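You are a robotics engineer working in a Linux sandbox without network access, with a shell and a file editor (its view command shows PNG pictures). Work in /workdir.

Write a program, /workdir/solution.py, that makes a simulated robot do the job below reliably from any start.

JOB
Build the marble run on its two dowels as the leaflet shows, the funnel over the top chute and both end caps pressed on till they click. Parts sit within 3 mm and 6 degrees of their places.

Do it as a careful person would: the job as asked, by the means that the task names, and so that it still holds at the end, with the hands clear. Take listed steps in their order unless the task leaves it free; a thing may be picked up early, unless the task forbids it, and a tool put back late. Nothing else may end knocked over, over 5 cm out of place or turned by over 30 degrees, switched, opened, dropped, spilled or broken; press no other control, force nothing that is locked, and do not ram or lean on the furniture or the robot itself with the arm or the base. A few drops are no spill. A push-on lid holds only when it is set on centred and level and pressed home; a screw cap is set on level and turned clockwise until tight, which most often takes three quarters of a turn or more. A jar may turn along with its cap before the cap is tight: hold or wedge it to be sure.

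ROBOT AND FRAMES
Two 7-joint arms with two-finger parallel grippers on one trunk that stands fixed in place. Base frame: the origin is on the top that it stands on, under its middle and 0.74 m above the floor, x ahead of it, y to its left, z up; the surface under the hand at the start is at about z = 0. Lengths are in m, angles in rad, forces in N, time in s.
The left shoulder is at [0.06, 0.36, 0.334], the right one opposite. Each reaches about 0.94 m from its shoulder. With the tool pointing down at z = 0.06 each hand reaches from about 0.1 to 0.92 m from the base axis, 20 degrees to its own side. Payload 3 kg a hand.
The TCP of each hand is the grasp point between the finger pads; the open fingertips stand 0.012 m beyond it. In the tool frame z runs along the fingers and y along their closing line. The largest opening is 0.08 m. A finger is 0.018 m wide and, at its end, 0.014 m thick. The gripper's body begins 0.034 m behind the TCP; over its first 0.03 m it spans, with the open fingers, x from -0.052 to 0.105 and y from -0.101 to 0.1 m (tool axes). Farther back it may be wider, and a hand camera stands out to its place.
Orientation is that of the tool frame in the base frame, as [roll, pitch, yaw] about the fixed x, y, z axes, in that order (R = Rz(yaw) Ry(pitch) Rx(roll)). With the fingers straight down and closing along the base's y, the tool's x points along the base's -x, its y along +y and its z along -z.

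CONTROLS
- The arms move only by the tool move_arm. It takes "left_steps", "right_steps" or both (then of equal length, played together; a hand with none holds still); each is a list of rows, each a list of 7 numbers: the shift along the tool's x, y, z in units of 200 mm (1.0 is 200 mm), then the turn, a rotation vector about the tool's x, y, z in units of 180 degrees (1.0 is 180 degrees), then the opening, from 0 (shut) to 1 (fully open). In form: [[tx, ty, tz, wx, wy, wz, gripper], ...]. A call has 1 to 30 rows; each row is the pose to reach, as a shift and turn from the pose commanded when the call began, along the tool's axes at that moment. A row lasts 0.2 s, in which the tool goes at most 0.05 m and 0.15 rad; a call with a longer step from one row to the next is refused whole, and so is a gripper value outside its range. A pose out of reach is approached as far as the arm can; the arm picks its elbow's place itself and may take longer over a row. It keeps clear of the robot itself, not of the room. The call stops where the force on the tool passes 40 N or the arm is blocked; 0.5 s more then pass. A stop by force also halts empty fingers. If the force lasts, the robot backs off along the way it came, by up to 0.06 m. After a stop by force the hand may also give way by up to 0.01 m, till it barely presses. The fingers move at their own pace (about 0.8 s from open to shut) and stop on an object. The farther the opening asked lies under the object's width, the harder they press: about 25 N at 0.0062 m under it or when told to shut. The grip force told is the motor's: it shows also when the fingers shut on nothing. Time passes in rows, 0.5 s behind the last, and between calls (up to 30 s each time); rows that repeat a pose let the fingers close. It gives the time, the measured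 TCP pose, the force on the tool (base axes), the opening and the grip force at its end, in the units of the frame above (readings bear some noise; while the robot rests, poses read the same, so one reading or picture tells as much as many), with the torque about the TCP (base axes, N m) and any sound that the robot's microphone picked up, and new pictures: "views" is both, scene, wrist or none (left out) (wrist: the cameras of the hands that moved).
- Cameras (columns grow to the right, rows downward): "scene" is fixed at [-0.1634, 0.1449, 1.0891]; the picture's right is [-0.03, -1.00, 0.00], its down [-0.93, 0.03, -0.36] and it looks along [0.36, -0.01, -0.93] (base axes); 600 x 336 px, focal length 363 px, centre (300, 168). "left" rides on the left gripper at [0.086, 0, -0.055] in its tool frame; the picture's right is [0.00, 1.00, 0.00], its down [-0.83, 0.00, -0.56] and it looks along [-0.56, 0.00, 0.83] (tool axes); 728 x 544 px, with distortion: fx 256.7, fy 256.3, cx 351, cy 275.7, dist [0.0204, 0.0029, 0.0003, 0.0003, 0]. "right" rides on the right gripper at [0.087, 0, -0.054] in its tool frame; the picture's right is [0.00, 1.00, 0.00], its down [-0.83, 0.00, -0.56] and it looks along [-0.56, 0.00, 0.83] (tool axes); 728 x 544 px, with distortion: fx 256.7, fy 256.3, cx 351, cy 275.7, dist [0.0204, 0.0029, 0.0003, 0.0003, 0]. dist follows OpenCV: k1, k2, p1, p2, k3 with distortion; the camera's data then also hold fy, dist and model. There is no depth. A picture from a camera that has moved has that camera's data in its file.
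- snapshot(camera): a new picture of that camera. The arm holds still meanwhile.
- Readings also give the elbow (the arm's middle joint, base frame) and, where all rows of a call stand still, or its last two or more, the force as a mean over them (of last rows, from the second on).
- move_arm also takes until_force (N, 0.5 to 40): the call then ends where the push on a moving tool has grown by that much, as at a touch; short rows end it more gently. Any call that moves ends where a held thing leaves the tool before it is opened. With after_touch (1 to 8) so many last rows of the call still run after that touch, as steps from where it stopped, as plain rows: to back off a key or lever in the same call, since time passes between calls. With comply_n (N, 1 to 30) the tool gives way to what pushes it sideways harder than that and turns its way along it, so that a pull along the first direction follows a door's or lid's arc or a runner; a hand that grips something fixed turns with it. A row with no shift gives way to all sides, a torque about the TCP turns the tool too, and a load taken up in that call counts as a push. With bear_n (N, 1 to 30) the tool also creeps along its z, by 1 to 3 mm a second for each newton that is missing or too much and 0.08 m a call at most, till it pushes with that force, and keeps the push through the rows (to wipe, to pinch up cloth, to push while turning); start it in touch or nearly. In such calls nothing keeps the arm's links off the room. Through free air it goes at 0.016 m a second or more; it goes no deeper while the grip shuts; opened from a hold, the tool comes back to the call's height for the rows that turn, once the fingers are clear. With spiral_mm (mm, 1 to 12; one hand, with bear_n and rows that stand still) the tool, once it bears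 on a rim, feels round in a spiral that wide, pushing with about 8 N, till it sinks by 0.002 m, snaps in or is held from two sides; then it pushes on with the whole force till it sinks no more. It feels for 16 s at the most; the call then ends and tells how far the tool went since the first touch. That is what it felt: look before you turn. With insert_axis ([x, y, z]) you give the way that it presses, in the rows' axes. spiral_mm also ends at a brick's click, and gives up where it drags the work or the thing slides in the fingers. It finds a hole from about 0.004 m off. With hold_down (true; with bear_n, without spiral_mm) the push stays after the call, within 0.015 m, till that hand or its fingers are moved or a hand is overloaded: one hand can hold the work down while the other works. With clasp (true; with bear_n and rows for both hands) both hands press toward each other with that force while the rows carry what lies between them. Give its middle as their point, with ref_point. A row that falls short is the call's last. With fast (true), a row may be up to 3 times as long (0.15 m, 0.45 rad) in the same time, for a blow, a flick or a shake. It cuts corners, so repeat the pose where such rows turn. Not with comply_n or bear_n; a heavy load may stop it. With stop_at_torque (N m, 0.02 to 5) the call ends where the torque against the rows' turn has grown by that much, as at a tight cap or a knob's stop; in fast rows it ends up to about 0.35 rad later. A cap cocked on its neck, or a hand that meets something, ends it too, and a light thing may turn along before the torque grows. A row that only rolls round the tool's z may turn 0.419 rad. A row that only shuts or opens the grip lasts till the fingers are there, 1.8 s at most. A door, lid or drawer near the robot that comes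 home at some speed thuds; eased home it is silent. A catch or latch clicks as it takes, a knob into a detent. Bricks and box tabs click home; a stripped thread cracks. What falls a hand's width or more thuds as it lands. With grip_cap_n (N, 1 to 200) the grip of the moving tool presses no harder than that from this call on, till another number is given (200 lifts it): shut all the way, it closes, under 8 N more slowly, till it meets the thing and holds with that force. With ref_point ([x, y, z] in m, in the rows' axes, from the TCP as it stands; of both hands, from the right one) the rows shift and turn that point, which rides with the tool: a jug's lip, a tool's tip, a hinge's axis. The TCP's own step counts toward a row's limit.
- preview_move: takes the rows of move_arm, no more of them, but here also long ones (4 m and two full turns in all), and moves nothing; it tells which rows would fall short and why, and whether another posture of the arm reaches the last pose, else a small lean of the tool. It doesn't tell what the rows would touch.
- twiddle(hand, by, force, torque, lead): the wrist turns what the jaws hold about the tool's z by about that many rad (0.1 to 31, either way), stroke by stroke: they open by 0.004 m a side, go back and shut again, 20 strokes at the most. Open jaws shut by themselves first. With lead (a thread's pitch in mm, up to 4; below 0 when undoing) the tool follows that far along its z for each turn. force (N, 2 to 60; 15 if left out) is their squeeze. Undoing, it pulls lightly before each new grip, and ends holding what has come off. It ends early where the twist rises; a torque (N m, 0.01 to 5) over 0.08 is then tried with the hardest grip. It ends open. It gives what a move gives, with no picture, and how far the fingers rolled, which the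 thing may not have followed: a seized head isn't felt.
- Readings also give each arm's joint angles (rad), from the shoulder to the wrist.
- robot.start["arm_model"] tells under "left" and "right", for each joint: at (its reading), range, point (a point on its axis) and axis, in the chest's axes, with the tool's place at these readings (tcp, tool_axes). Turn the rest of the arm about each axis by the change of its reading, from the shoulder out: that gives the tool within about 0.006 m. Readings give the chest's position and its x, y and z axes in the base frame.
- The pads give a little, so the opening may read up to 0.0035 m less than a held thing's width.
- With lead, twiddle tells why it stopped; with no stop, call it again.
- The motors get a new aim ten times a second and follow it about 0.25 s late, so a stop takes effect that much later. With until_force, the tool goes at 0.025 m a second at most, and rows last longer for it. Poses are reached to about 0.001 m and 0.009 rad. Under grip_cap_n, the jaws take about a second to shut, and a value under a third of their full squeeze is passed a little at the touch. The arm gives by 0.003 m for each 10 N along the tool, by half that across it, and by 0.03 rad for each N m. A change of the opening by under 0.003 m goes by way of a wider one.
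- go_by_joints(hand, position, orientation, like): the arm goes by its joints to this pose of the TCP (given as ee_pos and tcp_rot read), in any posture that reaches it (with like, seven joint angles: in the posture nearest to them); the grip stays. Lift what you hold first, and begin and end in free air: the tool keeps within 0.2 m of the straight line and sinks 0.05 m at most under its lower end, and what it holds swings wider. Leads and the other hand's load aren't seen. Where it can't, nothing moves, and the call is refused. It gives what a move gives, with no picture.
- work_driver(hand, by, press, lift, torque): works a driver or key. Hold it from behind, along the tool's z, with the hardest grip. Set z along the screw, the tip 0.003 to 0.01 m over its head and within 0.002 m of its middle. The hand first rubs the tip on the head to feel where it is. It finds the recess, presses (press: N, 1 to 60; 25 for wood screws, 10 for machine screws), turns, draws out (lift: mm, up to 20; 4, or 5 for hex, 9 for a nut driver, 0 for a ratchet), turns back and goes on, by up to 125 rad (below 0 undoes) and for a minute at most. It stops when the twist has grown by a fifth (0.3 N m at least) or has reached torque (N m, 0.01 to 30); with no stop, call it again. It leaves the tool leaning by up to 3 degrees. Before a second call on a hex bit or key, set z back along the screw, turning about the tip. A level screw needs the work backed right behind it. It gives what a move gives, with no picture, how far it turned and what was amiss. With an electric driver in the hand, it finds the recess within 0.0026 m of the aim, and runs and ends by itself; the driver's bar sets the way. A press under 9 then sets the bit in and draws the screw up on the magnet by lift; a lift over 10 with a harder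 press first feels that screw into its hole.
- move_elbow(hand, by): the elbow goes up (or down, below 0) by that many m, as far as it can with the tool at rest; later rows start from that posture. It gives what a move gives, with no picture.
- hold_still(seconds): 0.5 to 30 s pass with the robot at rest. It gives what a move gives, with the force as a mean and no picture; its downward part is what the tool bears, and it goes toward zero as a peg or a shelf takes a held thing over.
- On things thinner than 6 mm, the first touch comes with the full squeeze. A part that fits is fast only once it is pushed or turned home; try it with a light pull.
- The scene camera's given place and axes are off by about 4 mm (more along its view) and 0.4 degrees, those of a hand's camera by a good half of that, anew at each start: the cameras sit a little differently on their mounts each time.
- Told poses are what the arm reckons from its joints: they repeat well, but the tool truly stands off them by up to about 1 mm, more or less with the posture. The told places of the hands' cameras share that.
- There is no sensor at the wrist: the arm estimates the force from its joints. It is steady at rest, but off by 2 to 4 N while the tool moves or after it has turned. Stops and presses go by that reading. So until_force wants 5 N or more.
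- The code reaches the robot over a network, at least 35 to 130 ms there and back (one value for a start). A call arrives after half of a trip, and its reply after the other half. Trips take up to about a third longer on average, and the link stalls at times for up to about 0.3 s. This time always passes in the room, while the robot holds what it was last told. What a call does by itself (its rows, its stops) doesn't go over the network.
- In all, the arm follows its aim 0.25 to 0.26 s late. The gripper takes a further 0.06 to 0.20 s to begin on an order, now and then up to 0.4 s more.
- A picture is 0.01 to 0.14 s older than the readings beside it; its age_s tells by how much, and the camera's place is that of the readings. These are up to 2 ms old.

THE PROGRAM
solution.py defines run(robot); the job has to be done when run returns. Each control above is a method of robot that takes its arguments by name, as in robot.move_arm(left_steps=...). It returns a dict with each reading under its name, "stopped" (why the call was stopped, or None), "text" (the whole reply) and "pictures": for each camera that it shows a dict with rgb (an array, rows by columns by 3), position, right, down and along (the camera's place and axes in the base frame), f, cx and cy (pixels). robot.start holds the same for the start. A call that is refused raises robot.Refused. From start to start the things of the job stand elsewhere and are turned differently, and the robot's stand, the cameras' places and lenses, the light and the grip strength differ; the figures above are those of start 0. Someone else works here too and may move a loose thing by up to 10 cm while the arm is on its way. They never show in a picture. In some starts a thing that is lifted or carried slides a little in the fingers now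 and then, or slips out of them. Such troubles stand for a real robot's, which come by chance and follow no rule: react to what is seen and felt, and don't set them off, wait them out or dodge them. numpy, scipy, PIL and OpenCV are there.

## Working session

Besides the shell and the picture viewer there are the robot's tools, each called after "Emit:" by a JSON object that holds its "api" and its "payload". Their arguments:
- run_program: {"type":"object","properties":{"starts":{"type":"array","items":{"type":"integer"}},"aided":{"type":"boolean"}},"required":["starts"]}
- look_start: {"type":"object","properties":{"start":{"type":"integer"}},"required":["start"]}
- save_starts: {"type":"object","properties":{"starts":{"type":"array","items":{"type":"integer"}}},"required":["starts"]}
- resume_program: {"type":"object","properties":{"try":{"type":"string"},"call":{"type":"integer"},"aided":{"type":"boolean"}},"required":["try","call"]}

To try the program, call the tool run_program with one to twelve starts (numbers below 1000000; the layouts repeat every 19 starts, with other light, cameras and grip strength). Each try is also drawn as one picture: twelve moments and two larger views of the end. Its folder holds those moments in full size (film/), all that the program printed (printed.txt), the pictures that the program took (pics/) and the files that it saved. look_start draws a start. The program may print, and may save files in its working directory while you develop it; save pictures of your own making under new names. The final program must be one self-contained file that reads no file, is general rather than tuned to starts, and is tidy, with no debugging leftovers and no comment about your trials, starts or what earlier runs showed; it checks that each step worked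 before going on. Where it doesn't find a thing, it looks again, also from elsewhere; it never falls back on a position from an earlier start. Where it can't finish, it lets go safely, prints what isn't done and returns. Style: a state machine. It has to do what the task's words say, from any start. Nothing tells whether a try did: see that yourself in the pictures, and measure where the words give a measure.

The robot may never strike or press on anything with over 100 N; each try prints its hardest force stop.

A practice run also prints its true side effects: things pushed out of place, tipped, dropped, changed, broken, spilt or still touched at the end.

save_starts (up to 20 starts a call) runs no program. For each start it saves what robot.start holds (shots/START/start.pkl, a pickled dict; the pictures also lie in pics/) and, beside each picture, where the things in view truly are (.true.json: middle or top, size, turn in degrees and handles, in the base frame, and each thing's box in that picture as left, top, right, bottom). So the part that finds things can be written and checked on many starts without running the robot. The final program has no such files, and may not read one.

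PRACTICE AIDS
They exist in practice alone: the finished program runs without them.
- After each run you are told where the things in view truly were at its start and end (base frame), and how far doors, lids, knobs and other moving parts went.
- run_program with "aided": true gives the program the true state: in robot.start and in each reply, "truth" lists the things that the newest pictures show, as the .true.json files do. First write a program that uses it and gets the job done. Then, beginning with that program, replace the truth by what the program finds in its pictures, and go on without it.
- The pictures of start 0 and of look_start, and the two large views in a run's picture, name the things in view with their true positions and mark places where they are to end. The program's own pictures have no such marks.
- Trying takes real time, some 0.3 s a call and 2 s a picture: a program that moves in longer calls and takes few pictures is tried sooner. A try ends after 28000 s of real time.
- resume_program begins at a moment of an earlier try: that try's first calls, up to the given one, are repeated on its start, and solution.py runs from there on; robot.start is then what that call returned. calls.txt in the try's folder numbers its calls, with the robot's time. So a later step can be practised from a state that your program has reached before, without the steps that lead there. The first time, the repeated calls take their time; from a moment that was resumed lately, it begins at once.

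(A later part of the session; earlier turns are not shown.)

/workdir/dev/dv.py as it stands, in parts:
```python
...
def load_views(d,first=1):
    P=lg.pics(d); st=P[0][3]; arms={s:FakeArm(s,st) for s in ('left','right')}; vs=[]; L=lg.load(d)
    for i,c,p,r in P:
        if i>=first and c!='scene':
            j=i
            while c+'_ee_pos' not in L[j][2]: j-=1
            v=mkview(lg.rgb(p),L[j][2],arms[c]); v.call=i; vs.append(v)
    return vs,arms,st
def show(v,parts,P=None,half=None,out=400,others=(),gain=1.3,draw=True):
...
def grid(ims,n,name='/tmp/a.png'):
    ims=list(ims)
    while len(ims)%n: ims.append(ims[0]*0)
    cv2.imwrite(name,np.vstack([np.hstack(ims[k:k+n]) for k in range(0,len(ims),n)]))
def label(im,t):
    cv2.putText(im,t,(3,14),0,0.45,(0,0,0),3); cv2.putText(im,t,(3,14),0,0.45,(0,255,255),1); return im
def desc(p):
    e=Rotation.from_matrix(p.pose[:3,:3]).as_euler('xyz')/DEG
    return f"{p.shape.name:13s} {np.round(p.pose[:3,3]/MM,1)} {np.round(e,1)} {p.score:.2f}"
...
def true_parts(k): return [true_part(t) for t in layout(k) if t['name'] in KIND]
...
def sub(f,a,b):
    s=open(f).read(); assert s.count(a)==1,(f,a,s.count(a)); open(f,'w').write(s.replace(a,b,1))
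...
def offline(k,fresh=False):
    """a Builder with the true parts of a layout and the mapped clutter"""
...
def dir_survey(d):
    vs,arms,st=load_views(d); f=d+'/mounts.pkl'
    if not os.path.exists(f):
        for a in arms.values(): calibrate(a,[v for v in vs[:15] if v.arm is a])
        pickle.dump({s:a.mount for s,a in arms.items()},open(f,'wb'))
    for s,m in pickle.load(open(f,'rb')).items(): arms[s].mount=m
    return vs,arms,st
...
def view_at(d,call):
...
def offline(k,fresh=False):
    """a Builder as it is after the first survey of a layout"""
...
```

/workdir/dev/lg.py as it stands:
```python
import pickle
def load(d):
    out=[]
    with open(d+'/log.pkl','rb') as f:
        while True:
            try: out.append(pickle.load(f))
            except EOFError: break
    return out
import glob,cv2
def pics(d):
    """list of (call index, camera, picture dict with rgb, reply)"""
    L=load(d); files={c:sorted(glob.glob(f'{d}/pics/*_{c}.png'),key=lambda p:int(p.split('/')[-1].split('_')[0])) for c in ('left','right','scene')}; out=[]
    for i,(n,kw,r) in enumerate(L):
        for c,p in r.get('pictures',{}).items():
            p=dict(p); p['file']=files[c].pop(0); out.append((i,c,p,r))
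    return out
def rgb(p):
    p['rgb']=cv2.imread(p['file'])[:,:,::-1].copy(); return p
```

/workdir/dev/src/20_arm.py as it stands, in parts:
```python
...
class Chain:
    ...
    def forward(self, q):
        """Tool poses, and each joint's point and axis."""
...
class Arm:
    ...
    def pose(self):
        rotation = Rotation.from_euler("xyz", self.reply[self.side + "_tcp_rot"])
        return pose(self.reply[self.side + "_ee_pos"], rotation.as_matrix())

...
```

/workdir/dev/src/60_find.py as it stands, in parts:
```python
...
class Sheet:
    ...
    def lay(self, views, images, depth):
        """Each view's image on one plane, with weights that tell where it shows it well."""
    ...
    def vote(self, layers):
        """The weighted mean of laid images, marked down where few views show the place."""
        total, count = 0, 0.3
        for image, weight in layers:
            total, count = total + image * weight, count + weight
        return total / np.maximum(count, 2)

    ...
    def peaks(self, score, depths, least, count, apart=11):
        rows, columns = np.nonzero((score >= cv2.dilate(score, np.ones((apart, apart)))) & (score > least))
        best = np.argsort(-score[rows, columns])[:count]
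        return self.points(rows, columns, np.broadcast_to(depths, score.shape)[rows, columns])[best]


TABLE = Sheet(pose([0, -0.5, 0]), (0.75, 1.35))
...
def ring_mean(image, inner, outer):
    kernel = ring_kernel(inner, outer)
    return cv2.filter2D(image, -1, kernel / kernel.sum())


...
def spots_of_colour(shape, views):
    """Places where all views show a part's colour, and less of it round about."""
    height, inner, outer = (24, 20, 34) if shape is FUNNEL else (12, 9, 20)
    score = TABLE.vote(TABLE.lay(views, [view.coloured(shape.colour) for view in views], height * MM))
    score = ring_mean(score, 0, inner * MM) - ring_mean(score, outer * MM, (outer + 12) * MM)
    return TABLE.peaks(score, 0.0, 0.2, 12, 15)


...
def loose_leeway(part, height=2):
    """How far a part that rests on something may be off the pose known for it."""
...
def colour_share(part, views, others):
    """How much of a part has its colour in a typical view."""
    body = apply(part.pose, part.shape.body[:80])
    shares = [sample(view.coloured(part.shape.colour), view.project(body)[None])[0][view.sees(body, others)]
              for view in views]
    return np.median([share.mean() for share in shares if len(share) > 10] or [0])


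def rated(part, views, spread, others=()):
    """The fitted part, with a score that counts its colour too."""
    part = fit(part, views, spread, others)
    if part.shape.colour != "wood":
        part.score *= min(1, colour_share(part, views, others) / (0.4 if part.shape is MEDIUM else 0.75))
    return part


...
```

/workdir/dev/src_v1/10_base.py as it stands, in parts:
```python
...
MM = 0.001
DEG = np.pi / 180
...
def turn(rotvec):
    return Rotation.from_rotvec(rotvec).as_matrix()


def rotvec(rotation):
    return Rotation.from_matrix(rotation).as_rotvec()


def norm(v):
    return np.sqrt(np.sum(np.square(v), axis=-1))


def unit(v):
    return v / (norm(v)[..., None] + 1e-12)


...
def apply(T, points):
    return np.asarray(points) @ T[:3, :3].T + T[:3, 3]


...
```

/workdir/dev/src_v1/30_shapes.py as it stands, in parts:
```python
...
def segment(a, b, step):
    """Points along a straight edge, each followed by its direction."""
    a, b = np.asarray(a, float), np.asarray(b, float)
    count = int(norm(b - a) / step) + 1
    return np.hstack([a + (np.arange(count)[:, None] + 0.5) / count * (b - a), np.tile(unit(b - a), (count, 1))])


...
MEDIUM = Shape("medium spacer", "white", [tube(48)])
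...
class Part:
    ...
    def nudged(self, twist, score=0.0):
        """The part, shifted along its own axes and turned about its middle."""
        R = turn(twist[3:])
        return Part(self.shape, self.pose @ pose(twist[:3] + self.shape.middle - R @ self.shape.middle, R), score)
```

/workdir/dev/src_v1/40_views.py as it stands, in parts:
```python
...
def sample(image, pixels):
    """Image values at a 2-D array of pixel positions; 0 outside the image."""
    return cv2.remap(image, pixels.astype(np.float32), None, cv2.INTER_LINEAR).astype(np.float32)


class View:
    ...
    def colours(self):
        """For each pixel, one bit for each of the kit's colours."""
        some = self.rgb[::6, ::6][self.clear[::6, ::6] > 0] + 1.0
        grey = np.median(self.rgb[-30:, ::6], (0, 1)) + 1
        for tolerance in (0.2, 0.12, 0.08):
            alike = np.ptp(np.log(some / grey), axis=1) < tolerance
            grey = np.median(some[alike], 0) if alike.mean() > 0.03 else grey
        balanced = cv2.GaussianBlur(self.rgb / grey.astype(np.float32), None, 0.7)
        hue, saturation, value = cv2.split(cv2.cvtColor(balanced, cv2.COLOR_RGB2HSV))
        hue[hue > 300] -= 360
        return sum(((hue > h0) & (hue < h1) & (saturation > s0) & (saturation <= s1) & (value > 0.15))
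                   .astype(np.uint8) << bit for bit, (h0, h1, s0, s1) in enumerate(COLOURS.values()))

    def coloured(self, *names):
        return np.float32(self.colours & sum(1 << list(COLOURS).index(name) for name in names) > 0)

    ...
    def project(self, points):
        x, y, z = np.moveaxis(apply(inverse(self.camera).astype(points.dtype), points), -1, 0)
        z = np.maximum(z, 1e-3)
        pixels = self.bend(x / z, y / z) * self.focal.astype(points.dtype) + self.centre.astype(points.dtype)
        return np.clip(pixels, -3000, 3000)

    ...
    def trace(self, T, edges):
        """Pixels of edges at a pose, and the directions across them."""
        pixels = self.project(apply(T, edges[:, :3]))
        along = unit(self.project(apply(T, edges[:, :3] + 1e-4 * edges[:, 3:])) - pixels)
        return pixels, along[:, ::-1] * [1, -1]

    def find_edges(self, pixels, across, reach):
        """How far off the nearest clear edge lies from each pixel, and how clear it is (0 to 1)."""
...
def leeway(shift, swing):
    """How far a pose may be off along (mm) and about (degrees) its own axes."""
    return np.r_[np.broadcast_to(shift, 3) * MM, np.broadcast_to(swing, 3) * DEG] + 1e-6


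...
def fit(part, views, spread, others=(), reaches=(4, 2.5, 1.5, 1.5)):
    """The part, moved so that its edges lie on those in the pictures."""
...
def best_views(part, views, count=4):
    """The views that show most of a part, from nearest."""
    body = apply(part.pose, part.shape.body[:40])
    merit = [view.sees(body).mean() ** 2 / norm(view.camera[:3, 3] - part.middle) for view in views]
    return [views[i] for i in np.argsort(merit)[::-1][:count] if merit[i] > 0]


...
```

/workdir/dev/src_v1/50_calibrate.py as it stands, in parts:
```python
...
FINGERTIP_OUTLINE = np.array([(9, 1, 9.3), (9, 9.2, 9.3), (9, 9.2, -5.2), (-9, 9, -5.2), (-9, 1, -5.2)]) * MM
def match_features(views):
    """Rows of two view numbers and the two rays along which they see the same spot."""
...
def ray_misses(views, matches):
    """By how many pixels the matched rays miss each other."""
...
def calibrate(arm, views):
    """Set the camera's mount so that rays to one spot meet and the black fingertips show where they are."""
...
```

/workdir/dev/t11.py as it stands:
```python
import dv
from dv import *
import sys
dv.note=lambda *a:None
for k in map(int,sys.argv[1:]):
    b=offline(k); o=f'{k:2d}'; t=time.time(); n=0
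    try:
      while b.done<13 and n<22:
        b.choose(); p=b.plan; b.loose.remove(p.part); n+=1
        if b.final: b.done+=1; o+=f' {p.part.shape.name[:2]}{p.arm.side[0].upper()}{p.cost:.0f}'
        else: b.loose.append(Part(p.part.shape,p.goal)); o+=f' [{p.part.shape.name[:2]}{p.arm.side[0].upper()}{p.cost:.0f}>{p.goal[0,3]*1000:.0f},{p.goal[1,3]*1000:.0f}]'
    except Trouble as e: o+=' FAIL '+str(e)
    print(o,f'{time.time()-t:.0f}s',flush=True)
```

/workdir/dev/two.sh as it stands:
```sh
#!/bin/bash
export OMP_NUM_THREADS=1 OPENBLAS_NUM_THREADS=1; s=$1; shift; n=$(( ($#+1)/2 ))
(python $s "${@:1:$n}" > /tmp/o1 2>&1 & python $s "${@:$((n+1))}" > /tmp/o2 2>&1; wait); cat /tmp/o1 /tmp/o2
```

```bash
cd /workdir/dev; time ./two.sh t11.py $(seq 0 18)
```

```text
 0 [cuL8>175,-35] cuL7 meR0 shR4 chL3 shR0 loR1 chL11 loR8 shL0 chL5 fuL4 enL5 enL7 14s
 1 cuL6 meL0 shL1 chL17 shL1 loL0 chL3 loR0 shR7 chL5 fuL3 enR0 enL10 14s
 2 cuL6 meR1 shR2 chR9 shR6 loL0 chL7 loR1 shL4 chL2 fuR3 enR0 enL7 15s
 3 cuL15 meL1 shL11 [enR9>134,146] chL8 shL3 loL1 chL25 loL4 shL8 FAIL no way to take the chute 13s
 4 cuL6 meL1 shL2 chR5 shL5 loL0 chR6 loR0 shL6 chR1 fuR3 enR0 enL2 15s
 5 cuL7 meL1 shR5 chL5 shR3 loL1 chL7 loR1 shL1 chR4 fuL3 enR0 enL1 15s
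 6 cuL6 meL0 shL1 [enR1>215,105] chR9 shR5 loL0 chL3 loL0 shL0 chL3 fuL3 enR0 enR1 20s
 7 cuL9 meR1 shR1 chR9 shR1 loL0 chR6 [fuL0>193,-62] loL12 shR4 chR3 fuR2 enR0 enR1 19s
 8 cuL8 meL1 shR0 chL4 shL1 loL0 chR8 loR0 shR3 chR3 fuR9 enR1 enL6 16s
 9 cuR17 meL2 shL2 chL34 shR2 loR0 chR8 loL1 shR3 chL5 fuR3 enR1 enR1 16s
10 cuR23 meL1 shL1 chL7 shR1 loL0 chL13 loL0 shL1 chR4 fuL4 enR1 enL3 14s
11 cuL31 meL1 shR12 [shR5>124,165] chL9 shL2 loR0 FAIL no way to take the chute 14s
12 cuL10 meL1 shR1 chR8 shL1 loL0 chL11 loL1 shL1 chR5 fuR2 enR0 enL0 17s
13 cuL15 meR0 shL1 chR8 shR3 loL0 chL3 loL0 shR0 chL5 fuL6 enR0 enR0 17s
14 cuL6 meL1 shL1 chR8 shL1 loL0 chR5 loR1 shL1 chR1 fuL4 enR2 enL1 16s
15 cuL7 meL0 shR2 [fuL11>220,-149] chR8 shR1 loL0 chL8 loL0 shR3 chR1 fuL3 enR2 enL1 19s
16 cuR27 FAIL no way to take the medium spacer 1s
17 [cuL7>206,-135] cuL6 meR0 shL3 chR10 shR4 loR0 chR7 loR0 shL4 chR3 fuR2 enL1 enL5 17s
18 cuL14 meR1 shL1 chR4 shR2 loR1 chL1 loL0 shL9 chL7 fuR3 enR0 enL0 14s
real	2m37.661s
user	4m39.725s
sys	0m6.604s
```

```bash
cd /workdir/dev; cat > /tmp/x.py <<'E'
from dv import *
vs,arms,st=dir_survey('../runs/018_start54')
p=[t for t in true_parts(16) if t.shape is MEDIUM][0]
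print(spots_of_colour(MEDIUM,vs))
B=best_views(p,vs,8); print(desc(rated(p,B[:6],loose_leeway(p))), desc(fit(p,B[:6],loose_leeway(p))))
ims=[]
for v in B:
    ims.append(label(show(v,[p],half=0.08,out=300,draw=False),str(v.call)))
for v in B:
    w=copy.copy(v); w.rgb=(v.coloured('white')[...,None]*[190,190,190]).astype(np.uint8); ims.append(show(w,[p],half=0.08,out=300))
grid(ims,4)
E
PYTHONPATH=. python /tmp/x.py
```

```text
Traceback (most recent call last):
  File "/tmp/x.py", line 1, in <module>
    from dv import *
  File "/workdir/dev/dv.py", line 4, in <module>
    for _f in sorted(glob.glob(_here+'/src/*.py')): exec(compile(open(_f).read(),_f,'exec'))
                                                    ~~~~^^^^^^^^^^^^^^^^^^^^^^^^^^^^^^^^^^^^
  File "/workdir/dev/src/10_base.py", line 7, in <module>
    import cv2
ModuleNotFoundError: No module named 'cv2'
```

View /tmp/a.png

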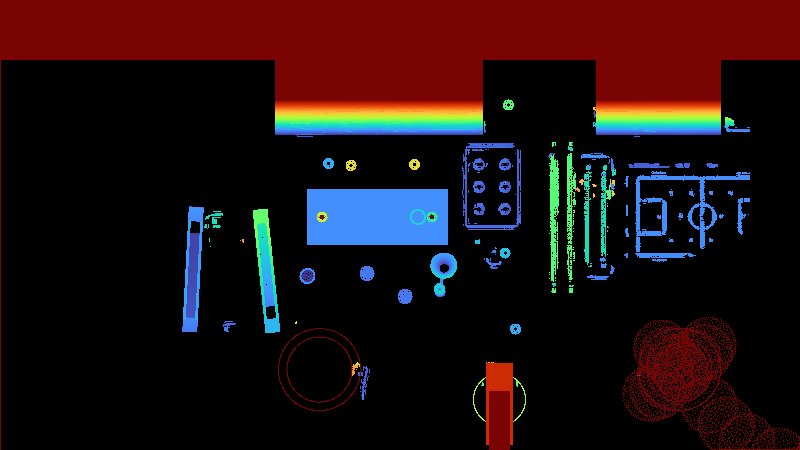

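```bash
cd /workdir/dev; cp /tmp/x.py x.py; python x.py
```

```text
[[ 0.33 -0.24  0.  ]
 [ 0.39  0.08  0.  ]
 [ 0.29 -0.24  0.  ]
 [ 0.42 -0.24  0.  ]
 [ 0.35  0.09  0.  ]
 [ 0.7  -0.5   0.  ]
 [ 0.19  0.64  0.  ]
 [ 0.55  0.45  0.  ]
 [ 0.25 -0.41  0.  ]
 [ 0.46 -0.05  0.  ]
 [ 0.36 -0.05  0.  ]
 [ 0.25 -0.05  0.  ]]
medium spacer [589.  -18.3   1. ] [  -0.1    0.1 -157. ] 0.68 medium spacer [589.  -18.3   1. ] [  -0.1    0.1 -157. ] 0.68
```

View /tmp/a.png

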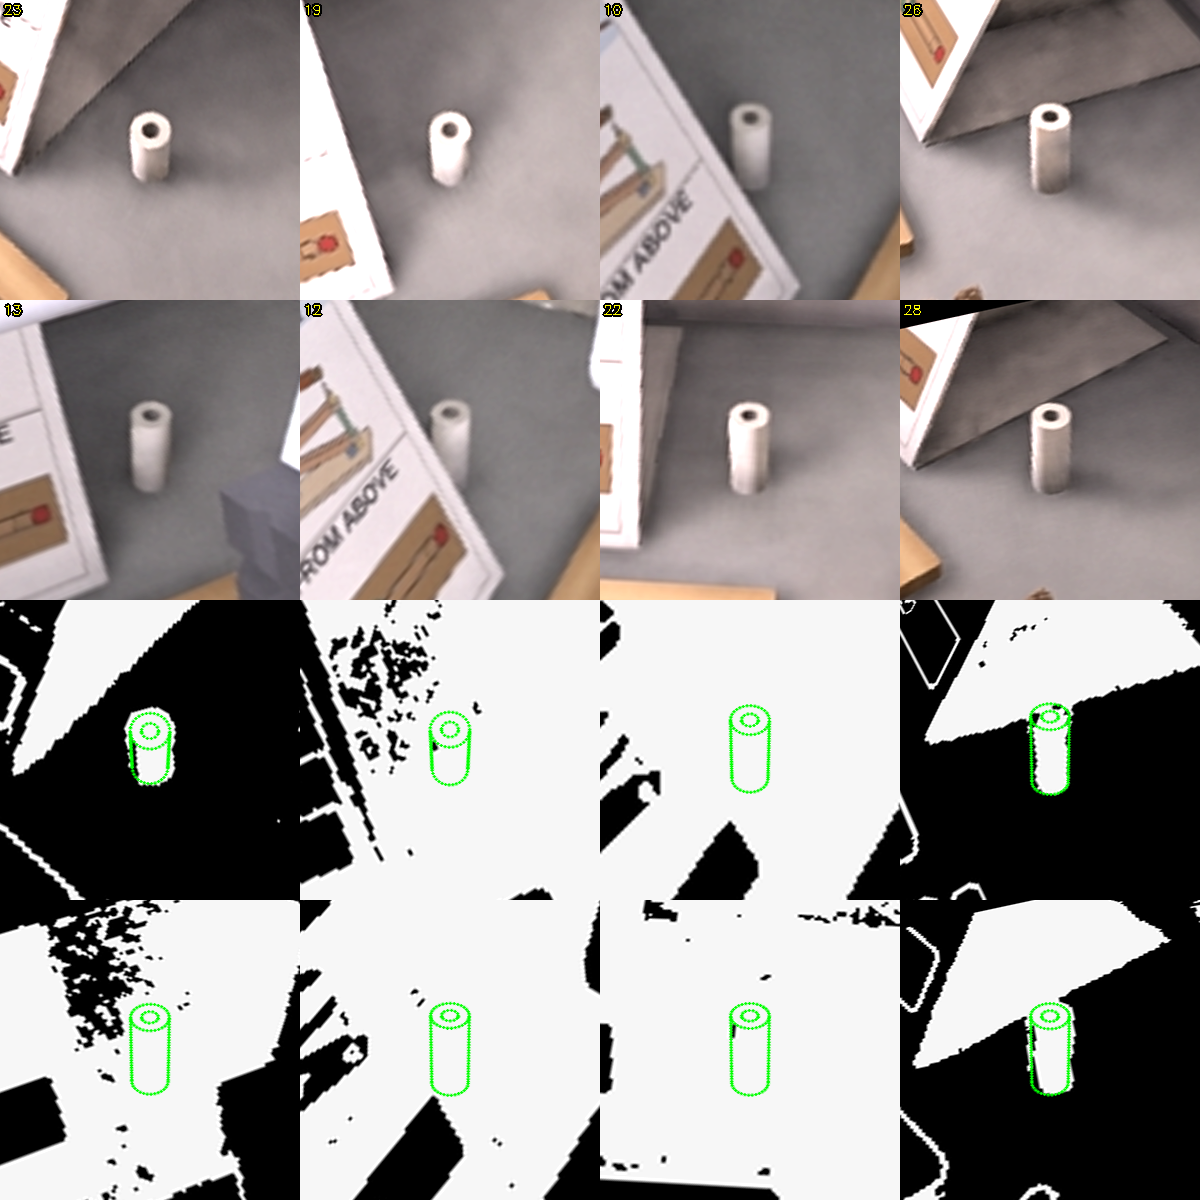

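```bash
cd /workdir/dev; python - <<'E'
from dv import *
sub('src/40_views.py','''        some = self.rgb[::6, ::6][self.clear[::6, ::6] > 0] + 1.0
''','''        table = self.project(np.mgrid[0.1:0.52:0.005, -0.3:0.7:0.005, :1].T[0])
        some = sample(self.rgb, table)[sample(self.clear, table) > 0] + 1
''')
sub('src/40_views.py','''if alike.mean() > 0.03 else grey''','''if alike.sum() > 100 else grey''')
E
cat > x.py <<'E'
from dv import *
import sys
for k in map(int,sys.argv[1:]):
    d=glob.glob(f'../runs/01[78]_start{k+38}')[0]; vs,arms,st=dir_survey(d); vs=vs[:15]
    p=[t for t in true_parts(k) if t.shape is MEDIUM][0]; o=f'{k:2d}'
    def rank(S,h):
        sp=TABLE.peaks(S,0.0,0.02,40,15); dd=norm((sp-p.middle)[:,:2]); i=dd.argmin(); val=lambda s:S[int(round((s[1]+.5)/.002)),int(round(s[0]/.002))]
        return f' | r{i} d{dd[i]/MM:.0f} {val(sp[i]):.2f}/{val(sp[0 if i else 1]):.2f}'
    im=[v.coloured('white') for v in vs]
    for h in (12,30):
        s=TABLE.vote(TABLE.lay(vs,im,h*MM)); o+=rank(ring_mean(s,0,9*MM)-ring_mean(s,20*MM,32*MM),h)
    # pale: least channel over its surroundings
    im=[]
    for v in vs:
        g=np.log(cv2.GaussianBlur(v.rgb.min(2).astype(np.float32),None,1)+8)
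        im.append(g)
    for h in (46,):
        def bright(i): return np.clip(ring_mean(i,6*MM,9*MM)-np.maximum(ring_mean(i,0,2*MM),ring_mean(i,13*MM,18*MM)),0,0.4)
        o+=rank(TABLE.vote((bright(i),w) for i,w in TABLE.lay(vs,im,49*MM)),h)
    print(o, f'share {colour_share(p,best_views(p,vs,6),()):.2f}')
E
./two.sh x.py $(seq 0 18)
```

```text
 0 | r0 d0 0.75/0.57 | r0 d3 0.75/0.62 | r0 d0 0.31/0.29 share 0.98
 1 | r0 d1 0.83/0.68 | r0 d1 0.81/0.67 | r1 d1 0.38/0.38 share 0.95
 2 | r6 d6 0.53/0.60 | r8 d6 0.48/0.64 | r0 d1 0.37/0.34 share 0.45
 3 | r3 d3 0.66/0.72 | r1 d1 0.56/0.58 | r2 d1 0.35/0.37 share 0.99
 4 | r0 d4 0.73/0.65 | r0 d2 0.80/0.59 | r0 d2 0.34/0.34 share 0.97
 5 | r0 d4 0.81/0.64 | r0 d2 0.84/0.63 | r2 d2 0.31/0.36 share 0.99
 6 | r1 d5 0.65/0.67 | r0 d4 0.68/0.65 | r0 d3 0.38/0.37 share 0.97
 7 | r0 d2 0.86/0.69 | r0 d1 0.84/0.63 | r2 d1 0.28/0.37 share 0.99
 8 | r0 d4 0.84/0.71 | r0 d4 0.83/0.64 | r2 d3 0.28/0.31 share 0.89
 9 | r0 d2 0.69/0.67 | r1 d2 0.70/0.73 | r0 d1 0.37/0.36 share 0.97
10 | r0 d1 0.85/0.68 | r0 d1 0.86/0.64 | r1 d1 0.31/0.33 share 0.99
11 | r0 d1 0.86/0.67 | r0 d1 0.84/0.65 | r2 d3 0.33/0.38 share 0.98
12 | r0 d6 0.69/0.64 | r0 d4 0.71/0.58 | r2 d0 0.32/0.37 share 0.90
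13 | r0 d2 0.80/0.67 | r0 d2 0.83/0.64 | r2 d1 0.32/0.37 share 0.98
14 | r0 d4 0.77/0.70 | r0 d2 0.75/0.64 | r0 d0 0.37/0.37 share 0.94
15 | r10 d3 0.53/0.67 | r7 d3 0.50/0.61 | r0 d1 0.37/0.37 share 0.96
16 | r29 d66 0.33/0.62 | r33 d114 0.30/0.55 | r2 d1 0.34/0.37 share 1.00
17 | r0 d1 0.83/0.69 | r0 d1 0.84/0.65 | r1 d1 0.37/0.37 share 0.99
18 | r0 d1 0.82/0.68 | r0 d2 0.83/0.65 | r0 d2 0.36/0.31 share 0.98
```

```bash
cd /workdir/dev; cat > x.py <<'E'
import dv
from dv import *
b=offline(8); T=true_parts(8)
for p in [b.base,*b.loose]:
    t=min((t for t in T if t.shape is p.shape),key=lambda t:norm(p.middle-t.middle)); print(desc(p),(p.middle-t.middle)/MM)
for k in (8,0,15):
    d=glob.glob(f'../runs/01[78]_start{k+38}')[0]; vs,arms,st=dir_survey(d); vs=vs[:15]
    for s,a in arms.items():
        V=[v for v in vs if v.arm is a]; m=match_features(V); r=ray_misses(V,m)
        print(k,s,a.mount[:3,3]/MM,rotvec(a.mount[:3,:3])/DEG,len(m),np.sum(abs(r)<1),np.median(abs(r[abs(r)<5])))
d='../runs/017_start46'; vs,arms,st=dir_survey(d); vs=vs[:15]; ims=[]
for s,a in arms.items():
    V=[v for v in vs if v.arm is a]; still=copy.copy(V[0]); still.rgb=np.mean([v.rgb for v in V],0).astype(np.uint8)
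    for side in (1,-1):
        c=(FINGERTIP_OUTLINE+still.width/2*Y)*[1,side,1]; px=still.project(apply(still.tool,c)); m=px.mean(0).astype(int)
        im=cv2.resize(still.rgb[m[1]-50:m[1]+50,m[0]-50:m[0]+50,::-1],None,fx=4,fy=4,interpolation=cv2.INTER_CUBIC); im=np.clip(im*1.5,0,255).astype(np.uint8)
        cv2.polylines(im,[((px-m+50+.5)*4).astype(np.int32)],False,(0,255,0),1); ims.append(im)
grid(ims,4)
E
python x.py
```

```text
base          [366.7 153.   -1.6] [  0.   -0.  -90.1] 0.53 [ 1.48 -1.97 -1.59]
cup           [177.5 130.5  -2.1] [0.2 0.1 0. ] 0.42 [ 0.5  -0.56 -2.07]
medium spacer [ 149.8 -214.9    0.1] [ 0.2 -0.2 -0. ] 0.59 [ 1.73 -2.98  0.07]
short spacer  [486.3 -90.8  -1.5] [ 0. -0. -0.] 0.66 [ 1.34 -2.82 -1.52]
short spacer  [206.4 -54.9  -2.2] [-0.1  0.1 -0. ] 0.55 [ 1.47 -2.91 -2.17]
short spacer  [245.7 103.9  -0.4] [-0.2  0.  -0. ] 0.42 [-0.29 -0.03 -0.45]
chute         [229.7 384.5   2.1] [ 1.2 -7.3  8.1] 0.47 [-0.    0.03  1.1 ]
chute         [454.8 219.8  31. ] [  0.1  -0.4 179.3] 0.44 [-0.24 -1.84 -4.35]
chute         [456.  268.1  31.2] [ -0.9  -0.2 179.4] 0.43 [-0.04 -1.68 -4.43]
long spacer   [ 534.6 -245.    -0.4] [-0.1  0.  -0. ] 0.68 [ 0.65 -2.95 -0.42]
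long spacer   [491.4 -19.   -0.6] [-0.1 -0.3  0. ] 0.59 [ 1.25 -2.97 -0.56]
funnel        [131.2 -40.6   0.5] [  6.5  13.9 -75.6] 0.50 [ 1.72 -2.67 -2.58]
end cap       [463.2 125.6  -3.2] [-0.  0. -0.] 0.57 [ 0.27 -1.36 -3.7 ]
end cap       [162.6  73.3  -1.3] [0. 0. 0.] 0.49 [ 2.67 -2.66 -1.82]
8 left [ 0.93  1.63 -7.38] [-0.17  0.27  0.07] 1431 691 0.233149270655379
8 right [ 2.21 -1.25 -1.09] [-0.23  0.31  0.08] 1992 978 0.5013991687203383
0 left [0.56 1.95 2.43] [ 0.08  0.23 -0.16] 1314 592 0.2356071810156062
0 right [ 1.35  0.83 -0.53] [-0.14  0.11  0.06] 2606 1328 0.23755702897864958
15 left [-1.38  0.09 -0.88] [-0.09  0.31 -0.07] 1148 613 0.23264622631453744
15 right [-1.24  1.59  1.75] [-0.08 -0.03 -0.  ] 2549 1257 0.273453737330116
```

View /tmp/a.png

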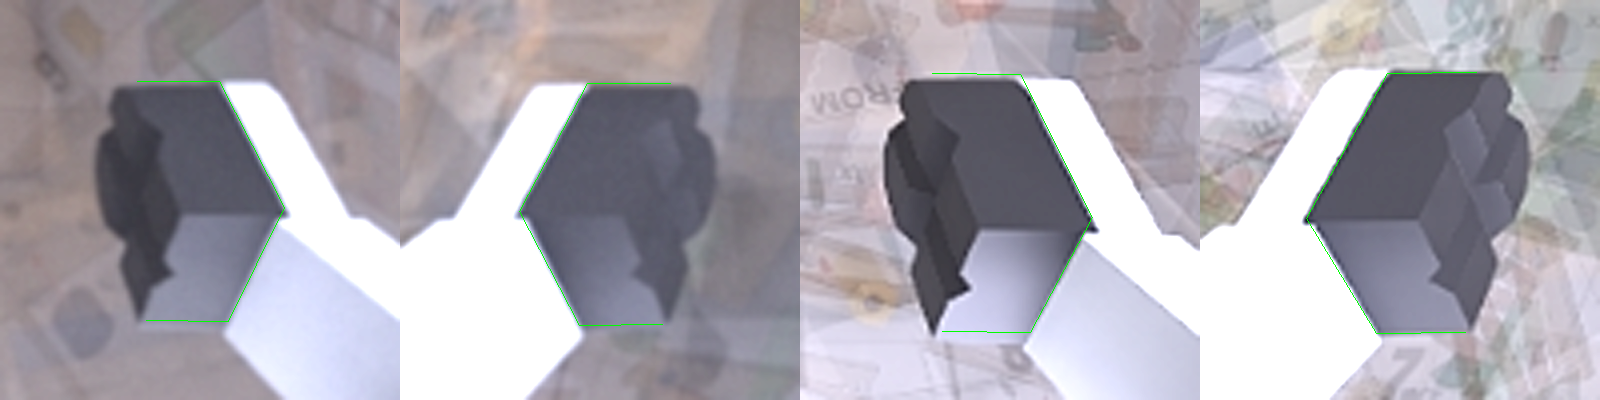

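```bash
cd /workdir/dev; cat > x.py <<'E'
import dv
from dv import *
d='../runs/017_start46'; vs,arms,st=load_views(d); vs=vs[:15]; a=arms['right']; V=[v for v in vs if v.arm is a]
print(V[0].focal,V[0].centre,V[0].lens)
ls=dv.least_squares
def spy(*x,**k):
    r=ls(*x,**k); print(r.x[:3]/MM,r.x[3:]/DEG,r.cost,r.nfev,r.status); return r
dv.least_squares=spy
calibrate(a,V)
m=match_features(V); r=ray_misses(V,m); m=m[abs(r)<5]
def f(t): a.mount=nudged(np.eye(4),t); return np.r_[ray_misses(V,m),0.2*t/leeway(3,.3)]
x=spy(f,np.zeros(6),loss='cauchy',f_scale=.5,x_scale=1e-3).x; r=f(x)[:-6]; print(np.median(abs(r)))
for i in range(8): print(i,[f'{np.median(r[s]):5.2f}' if s.sum()>10 else '     ' for j in range(8) for s in [(m[:,0]==i)&(m[:,1]==j)]])
E
python x.py
```

```text
[256.7 256.3] [351.  275.7] [0.02 0.   0.   0.   0.  ]
[ 2.06 -0.91 -0.89] [-0.15  0.28  0.08] 1099.2818031294194 10 2
[ 2.26 -1.34 -1.12] [-0.23  0.27  0.04] 530.1479162578537 6 2
[ 2.22 -1.28 -1.11] [-0.23  0.3   0.07] 271.1125352674459 5 2
[ 2.21 -1.25 -1.09] [-0.23  0.31  0.08] 155.55916687884724 5 2
[ 3.13 -0.65 -0.44] [-0.13  0.24  0.11] 155.56545870199164 9 2
0.47413201518710374
0 ['     ', ' 0.09', ' 0.27', ' 0.10', ' 0.53', ' 0.32', '-0.35', '-0.01']
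1 ['     ', '     ', ' 0.50', '-0.41', '-0.50', ' 0.04', '     ', '     ']
2 ['     ', '     ', '     ', '-0.81', '-0.76', '-0.29', '     ', '-0.71']
3 ['     ', '     ', '     ', '     ', ' 0.22', ' 0.10', '-0.18', '-0.19']
4 ['     ', '     ', '     ', '     ', '     ', ' 0.25', ' 0.18', '-0.02']
5 ['     ', '     ', '     ', '     ', '     ', '     ', '-0.38', '-0.33']
6 ['     ', '     ', '     ', '     ', '     ', '     ', '     ', ' 0.51']
7 ['     ', '     ', '     ', '     ', '     ', '     ', '     ', '     ']
```

```bash
cd /workdir/dev; cat > x.py <<'E'
import dv
from dv import *
import sys
for d,side in (('017_start46','right'),('017_start46','left'),('017_start38','right'),('018_start53','right')):
  d='../runs/'+d; vs,arms,st=dir_survey(d); vs=vs[:15]; a=arms[side]; V=[v for v in vs if v.arm is a]; L=lg.load(d)
  Q=np.array([L[v.call][2][side+'_joint angles'] for v in V]); T0,P,A=a.chain.forward(Q)
  print(d,side,'age',[L[v.call][2]['pictures'][side].get('age_s') for v in V])
  m=match_features(V); r=ray_misses(V,m); m=m[abs(r)<3]; told=[v.told.copy() for v in V]
  for name,w in (('mount',[0,0]),('joints',[1,0]),('lens',[0,1]),('both',[1,1])):
    def f(t):
        a.mount=nudged(np.eye(4),t[:6]); dq=t[6:13]*w[0]; l=t[13:]*w[1]
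        for v,T,p,ax in zip(V,told,P,A):
            v.told=pose(T[:3,3]+dq@np.cross(ax,T[:3,3]-p),turn(dq@ax)@T[:3,:3])
        mm=m.copy()
        for c in (2,5):
            xy=m[:,c:c+2]/m[:,c+2:c+3]; xy=xy*(1+l[0]+l[3]*np.sum(xy**2,1,keepdims=True))+l[1:3]; mm[:,c:c+3]=unit(np.c_[xy,np.ones(len(xy))])
        return np.r_[ray_misses(V,mm),0.2*t[:6]/leeway(3,.3),t[6:]/.02]
    s=least_squares(f,np.zeros(17),loss='cauchy',f_scale=.5,x_scale=1e-3); x=s.x; r=f(x)[:-17]
    print(f'  {name:7s} {np.median(abs(r)):.3f}',x[:3]/MM,x[3:6]/DEG,x[6:13]/DEG*w[0],x[13:]*100*w[1])
E
python x.py
```

```text
../runs/017_start46 right age [0.035, 0.037, 0.025, 0.018, 0.026, 0.018, 0.016, 0.038]
  mount   0.449 [ 3.18 -0.62 -0.43] [-0.12  0.23  0.11] [0. 0. 0. 0. 0. 0. 0.] [0. 0. 0. 0.]
  joints  0.266 [ 3.41 -0.86 -0.87] [-0.15 -0.09 -0.19] [-0.01  0.19 -0.13 -0.12  0.38  0.17 -0.04] [0. 0. 0. 0.]
  lens    0.445 [ 5.5   3.09 -7.69] [-0.38  0.15  0.08] [ 0.  0.  0. -0.  0.  0.  0.] [-1.64 -0.45 -1.36  0.12]
  both    0.267 [ 3.79  0.45 -5.27] [-0.25 -0.12 -0.18] [ 0.    0.17 -0.15 -0.07  0.38  0.16 -0.05] [-1.05 -0.04 -0.49 -0.1 ]
../runs/017_start46 left age [0.018, 0.05, 0.048, 0.037, 0.032, 0.029, 0.038]
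  mount   0.208 [ 2.06  2.46 -8.41] [-0.13  0.16  0.07] [0. 0. 0. 0. 0. 0. 0.] [0. 0. 0. 0.]
  joints  0.203 [ 1.88  2.46 -8.87] [-0.15  0.17  0.01] [ 0.    0.04 -0.02  0.1  -0.07 -0.07  0.03] [0. 0. 0. 0.]
  lens    0.208 [ 1.5   2.4  -9.99] [-0.12  0.16  0.08] [ 0.  0. -0. -0. -0. -0.  0.] [-0.44  0.12  0.01 -0.07]
  both    0.209 [  1.55   2.41 -10.27] [-0.13  0.19  0.02] [ 0.    0.08 -0.02  0.1  -0.07 -0.06  0.04] [-0.37  0.05  0.06 -0.04]
../runs/017_start38 right age [0.036, 0.018, 0.024, 0.042, 0.025, 0.043, 0.016, 0.032]
  mount   0.208 [ 2.44  1.38 -0.45] [-0.06 -0.02  0.04] [0. 0. 0. 0. 0. 0. 0.] [0. 0. 0. 0.]
  joints  0.199 [2.5  1.04 0.61] [-0.05  0.02  0.02] [ 0.01  0.04  0.06 -0.15 -0.04  0.05  0.03] [0. 0. 0. 0.]
  lens    0.202 [ 2.43  0.8  -3.11] [-0.08 -0.03  0.05] [-0.  0.  0. -0. -0. -0. -0.] [-0.75  0.04  0.09 -0.15]
  both    0.192 [ 2.47  0.75 -2.53] [-0.09  0.02  0.03] [ 0.    0.02  0.04 -0.09 -0.04  0.04  0.04] [-0.73 -0.    0.04 -0.13]
../runs/018_start53 right age [0.079, 0.096, 0.069, 0.066, 0.072, 0.079, 0.076, 0.076]
  mount   0.256 [-1.28  2.19  1.11] [-0.03 -0.03  0.01] [0. 0. 0. 0. 0. 0. 0.] [0. 0. 0. 0.]
  joints  0.248 [-0.8   2.15  2.13] [ 0.01 -0.09 -0.04] [-0.   -0.04  0.01 -0.01  0.05 -0.01 -0.04] [0. 0. 0. 0.]
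  lens    0.256 [-2.06  2.7  -0.93] [-0.11 -0.08 -0.  ] [-0.  0. -0. -0. -0.  0. -0.] [-0.65  0.35 -0.29 -0.06]
  both    0.250 [-1.05  2.37 -0.59] [-0.07 -0.12 -0.02] [ 0.   -0.04 -0.01 -0.    0.04 -0.01 -0.05] [-0.72  0.11 -0.19 -0.1 ]
```

```bash
cd /workdir/dev; cat > x.py <<'E'
import dv
from dv import *
d='../runs/017_start46'; L=lg.load(d)
for i in range(1,24):
    n,kw,r=L[i]
    if 'right_steps' in kw: print(i,r['right_joint angles'],r['right_force'],r['right_moment'],r['right_gripper_width'])
import sys
for d in sorted(glob.glob('../runs/01[2478]_start*')):
  vs,arms,st=dir_survey(d) if len(glob.glob(d+'/pics/*.png'))<30 else (view_at(os.path.basename(d),range(1,23)),0,0); vs=vs[:15]; o=d[8:]
  for side in('left','right'):
    V=[v for v in vs if v.arm.side==side]
    if len(V)<5: continue
    m=match_features(V); r=ray_misses(V,m); still=copy.copy(V[0]); still.rgb=np.mean([v.rgb for v in V],0).astype(np.uint8)
    o+=f' | {np.median(abs(r[abs(r)<3])):.2f}'
    for s in (1,-1):
        line=(FINGERTIP_OUTLINE+still.width/2*Y)*[1,s,1]
        o+=' '+' '.join(f"{np.median(still.find_edges(*still.trace(still.tool,segment(a,b,.6*MM)[2:-2]),3)[0]):4.1f}" for a,b in zip(line,line[1:]))+';'
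  print(o,flush=True)
E
python x.py
```

```text
2 [0.757, 0.258, 0.075, 1.901, -0.028, 0.979, 0.841] [0.1, 0.2, 0.0] [-0.02, -0.02, -0.03] 0.08
3 [-0.635, -0.862, -0.773, 2.594, -0.583, 1.299, 0.508] [-1.5, 0.7, -6.7] [-0.16, -0.09, -0.05] 0.08
4 [-1.037, -0.799, -1.187, 2.255, -0.745, 1.34, 0.581] [-0.8, 0.0, -7.2] [-0.14, 0.09, 0.1] 0.08
16 [-0.752, -0.791, 1.037, 2.386, 0.682, 1.307, -0.276] [-1.1, -1.2, -0.8] [0.01, -0.01, 0.29] 0.08
17 [-1.386, -0.716, 1.773, 1.606, 0.745, 1.674, 0.138] [-2.4, 2.3, 0.3] [0.04, -0.14, 0.2] 0.08
18 [-0.871, -0.59, 1.62, 1.845, 0.712, 1.74, 0.236] [0.5, -1.1, 0.4] [0.32, 0.0, 0.08] 0.08
19 [-0.223, -0.923, 0.923, 2.461, 0.81, 1.738, 0.311] [-0.9, 1.6, -2.7] [0.06, 0.12, 0.26] 0.08
20 [-0.337, -0.3, 0.993, 2.22, 0.091, 1.141, -1.328] [0.3, 1.5, 5.6] [0.27, 0.18, 0.12] 0.08
21 [-0.232, -0.794, 0.843, 2.513, 0.229, 1.536, -0.92] [2.5, -0.5, 2.9] [0.35, 0.19, 0.03] 0.08
22 [-0.925, -0.412, 1.143, 2.164, 0.485, 1.618, 0.182] [-2.0, -0.3, -2.1] [0.0, -0.01, 0.09] 0.08
23 [-1.077, -0.365, 0.948, 2.232, 0.258, 1.351, -0.272] [-1.1, 1.4, -1.4] [0.07, 0.19, 0.3] 0.08
012_start19 | 0.23 -0.4  0.3 -0.3  0.9;  0.6 -0.4  0.2 -1.2; | 0.22 -0.5  0.2 -0.2  1.2;  0.5 -0.2  0.3 -0.9;
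012_start21 | 0.27 -0.4  0.1 -0.2  1.2;  0.5 -0.4  0.3 -1.1; | 0.26 -0.4  0.2 -0.2  1.2;  0.7 -0.2  0.3 -1.1;
012_start23 | 0.21 -0.6  0.1 -0.1  1.2;  0.6 -0.3  0.2 -1.2; | 0.24 -0.3  0.0  0.0  1.5;  0.0 -0.2  0.3 -0.9;
014_start19 | 0.22 -0.5  0.2 -0.2  0.9;  0.6 -0.4  0.2 -1.1; | 0.25 -0.5  0.2 -0.2  1.2;  0.4 -0.2  0.3 -1.0;
014_start23 | 0.21 -0.6  0.1 -0.1  1.2;  0.6 -0.3  0.2 -1.0; | 0.26 -0.3  0.1 -0.1  1.4;  0.1 -0.2  0.2 -1.0;
014_start4 | 0.22 -0.6  0.1 -0.1  1.5;  0.2 -0.4  0.2 -1.1; | 0.23 -0.6  0.2 -0.2  1.5;  0.5 -0.3  0.2 -0.9;
017_start38 | 0.22 -0.4  0.2 -0.1  1.9;  0.8 -0.2  0.1 -1.8; | 0.22 -0.6  0.4 -0.3  1.1;  0.6 -0.1  0.0 -1.7;
017_start39 | 0.33 -0.8  0.0 -0.0  1.6;  0.1 -0.6  0.4 -1.2; | 0.27 -0.3  0.1 -0.1  1.4;  0.2 -0.2  0.3 -1.1;
017_start40 | 0.22 -0.6  0.2 -0.2  1.1;  0.4 -0.2  0.1 -1.2; | 0.24 -0.5  0.2 -0.2  1.2;  0.5 -0.3  0.2 -0.9;
017_start41 | 0.28 -0.2  0.2 -0.1  1.3;  1.0 -0.1  0.1 -2.0; | 0.31 -0.5  0.4 -0.3  1.3;  0.5 -0.2  0.1 -1.2;
017_start42 | 0.25 -0.7  0.1 -0.1  0.5;  1.1 -0.2  0.1 -1.8; | 0.25 -0.6  0.2 -0.1  2.0;  0.4 -0.2  0.1 -1.6;
017_start43 | 0.25 -0.4  0.0  0.0  1.7;  0.2 -0.5  0.3 -1.1; | 0.23 -0.4  0.2 -0.2  1.3;  0.4 -0.3  0.3 -1.0;
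017_start44 | 0.21 -0.6  0.2 -0.1  1.2;  0.4 -0.5  0.2 -1.2; | 0.27 -0.6  0.3 -0.2  1.3;  0.6 -0.1  0.2 -1.3;
017_start45 | 0.23 -0.5  0.2 -0.2  1.4;  0.3 -0.2  0.2 -1.1; | 0.23 -0.2  0.2 -0.3  0.8;  0.2 -0.1  0.1 -0.9;
017_start46 | 0.23 -1.0  0.1 -0.1  0.9;  0.6 -0.4  0.2 -1.3; | 0.44 -1.3 -0.3  0.3  3.1; -0.3 -0.4  0.4 -0.3;
017_start47 | 0.26 -0.3 -0.0  0.0  1.5; -0.0 -0.7  0.3 -1.0; | 0.26 -0.2  0.1 -0.1  1.5;  0.1 -0.2  0.2 -1.0;
018_start48 | 0.29 -0.6  0.1 -0.1  1.0;  0.3 -0.5  0.3 -0.7; | 0.30 -0.9  0.1 -0.1  1.7;  0.2 -0.3  0.4 -0.8;
018_start49 | 0.24 -0.5  0.1 -0.1  1.2;  0.1 -0.5  0.3 -0.8; | 0.28 -0.4  0.1 -0.1  1.4;  0.2 -0.3  0.4 -0.8;
018_start50 | 0.21 -0.5  0.1 -0.1  1.1;  0.5 -0.4  0.3 -1.0; | 0.25 -0.7  0.1 -0.2  1.4;  0.1 -0.3  0.4 -0.7;
018_start51 | 0.21 -0.6  0.2 -0.2  1.4;  0.2 -0.4  0.2 -1.1; | 0.24 -0.6  0.3 -0.3  1.6;  0.5 -0.2  0.2 -1.1;
018_start52 | 0.23 -0.7  0.2 -0.1  1.2;  0.3 -0.3  0.3 -1.5; | 0.22 -0.7  0.2 -0.1  1.4;  0.7 -0.2  0.2 -1.3;
018_start53 | 0.22 -0.5  0.0  0.0  2.7;  0.6 -0.4  0.2 -1.1; | 0.25 -0.3  0.2 -0.1  1.8;  0.4 -0.2  0.2 -1.1;
018_start54 | 0.22 -0.4  0.2 -0.1  0.9;  0.5 -0.2  0.2 -1.5; | 0.32  0.0  0.4 -0.3  0.6;  0.4 -0.0  0.0 -1.5;
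018_start55 | 0.22 -0.4  0.1 -0.2  1.4;  0.1 -0.2  0.2 -0.9; | 0.34 -0.4  0.1 -0.1  1.5; -0.0 -0.2  0.3 -0.9;
018_start56 | 0.25 -0.3  0.0  0.0  1.4; -0.1 -0.3  0.3 -1.0; | 0.29 -0.4  0.1 -0.1  1.6;  0.3 -0.3  0.3 -1.1;
```

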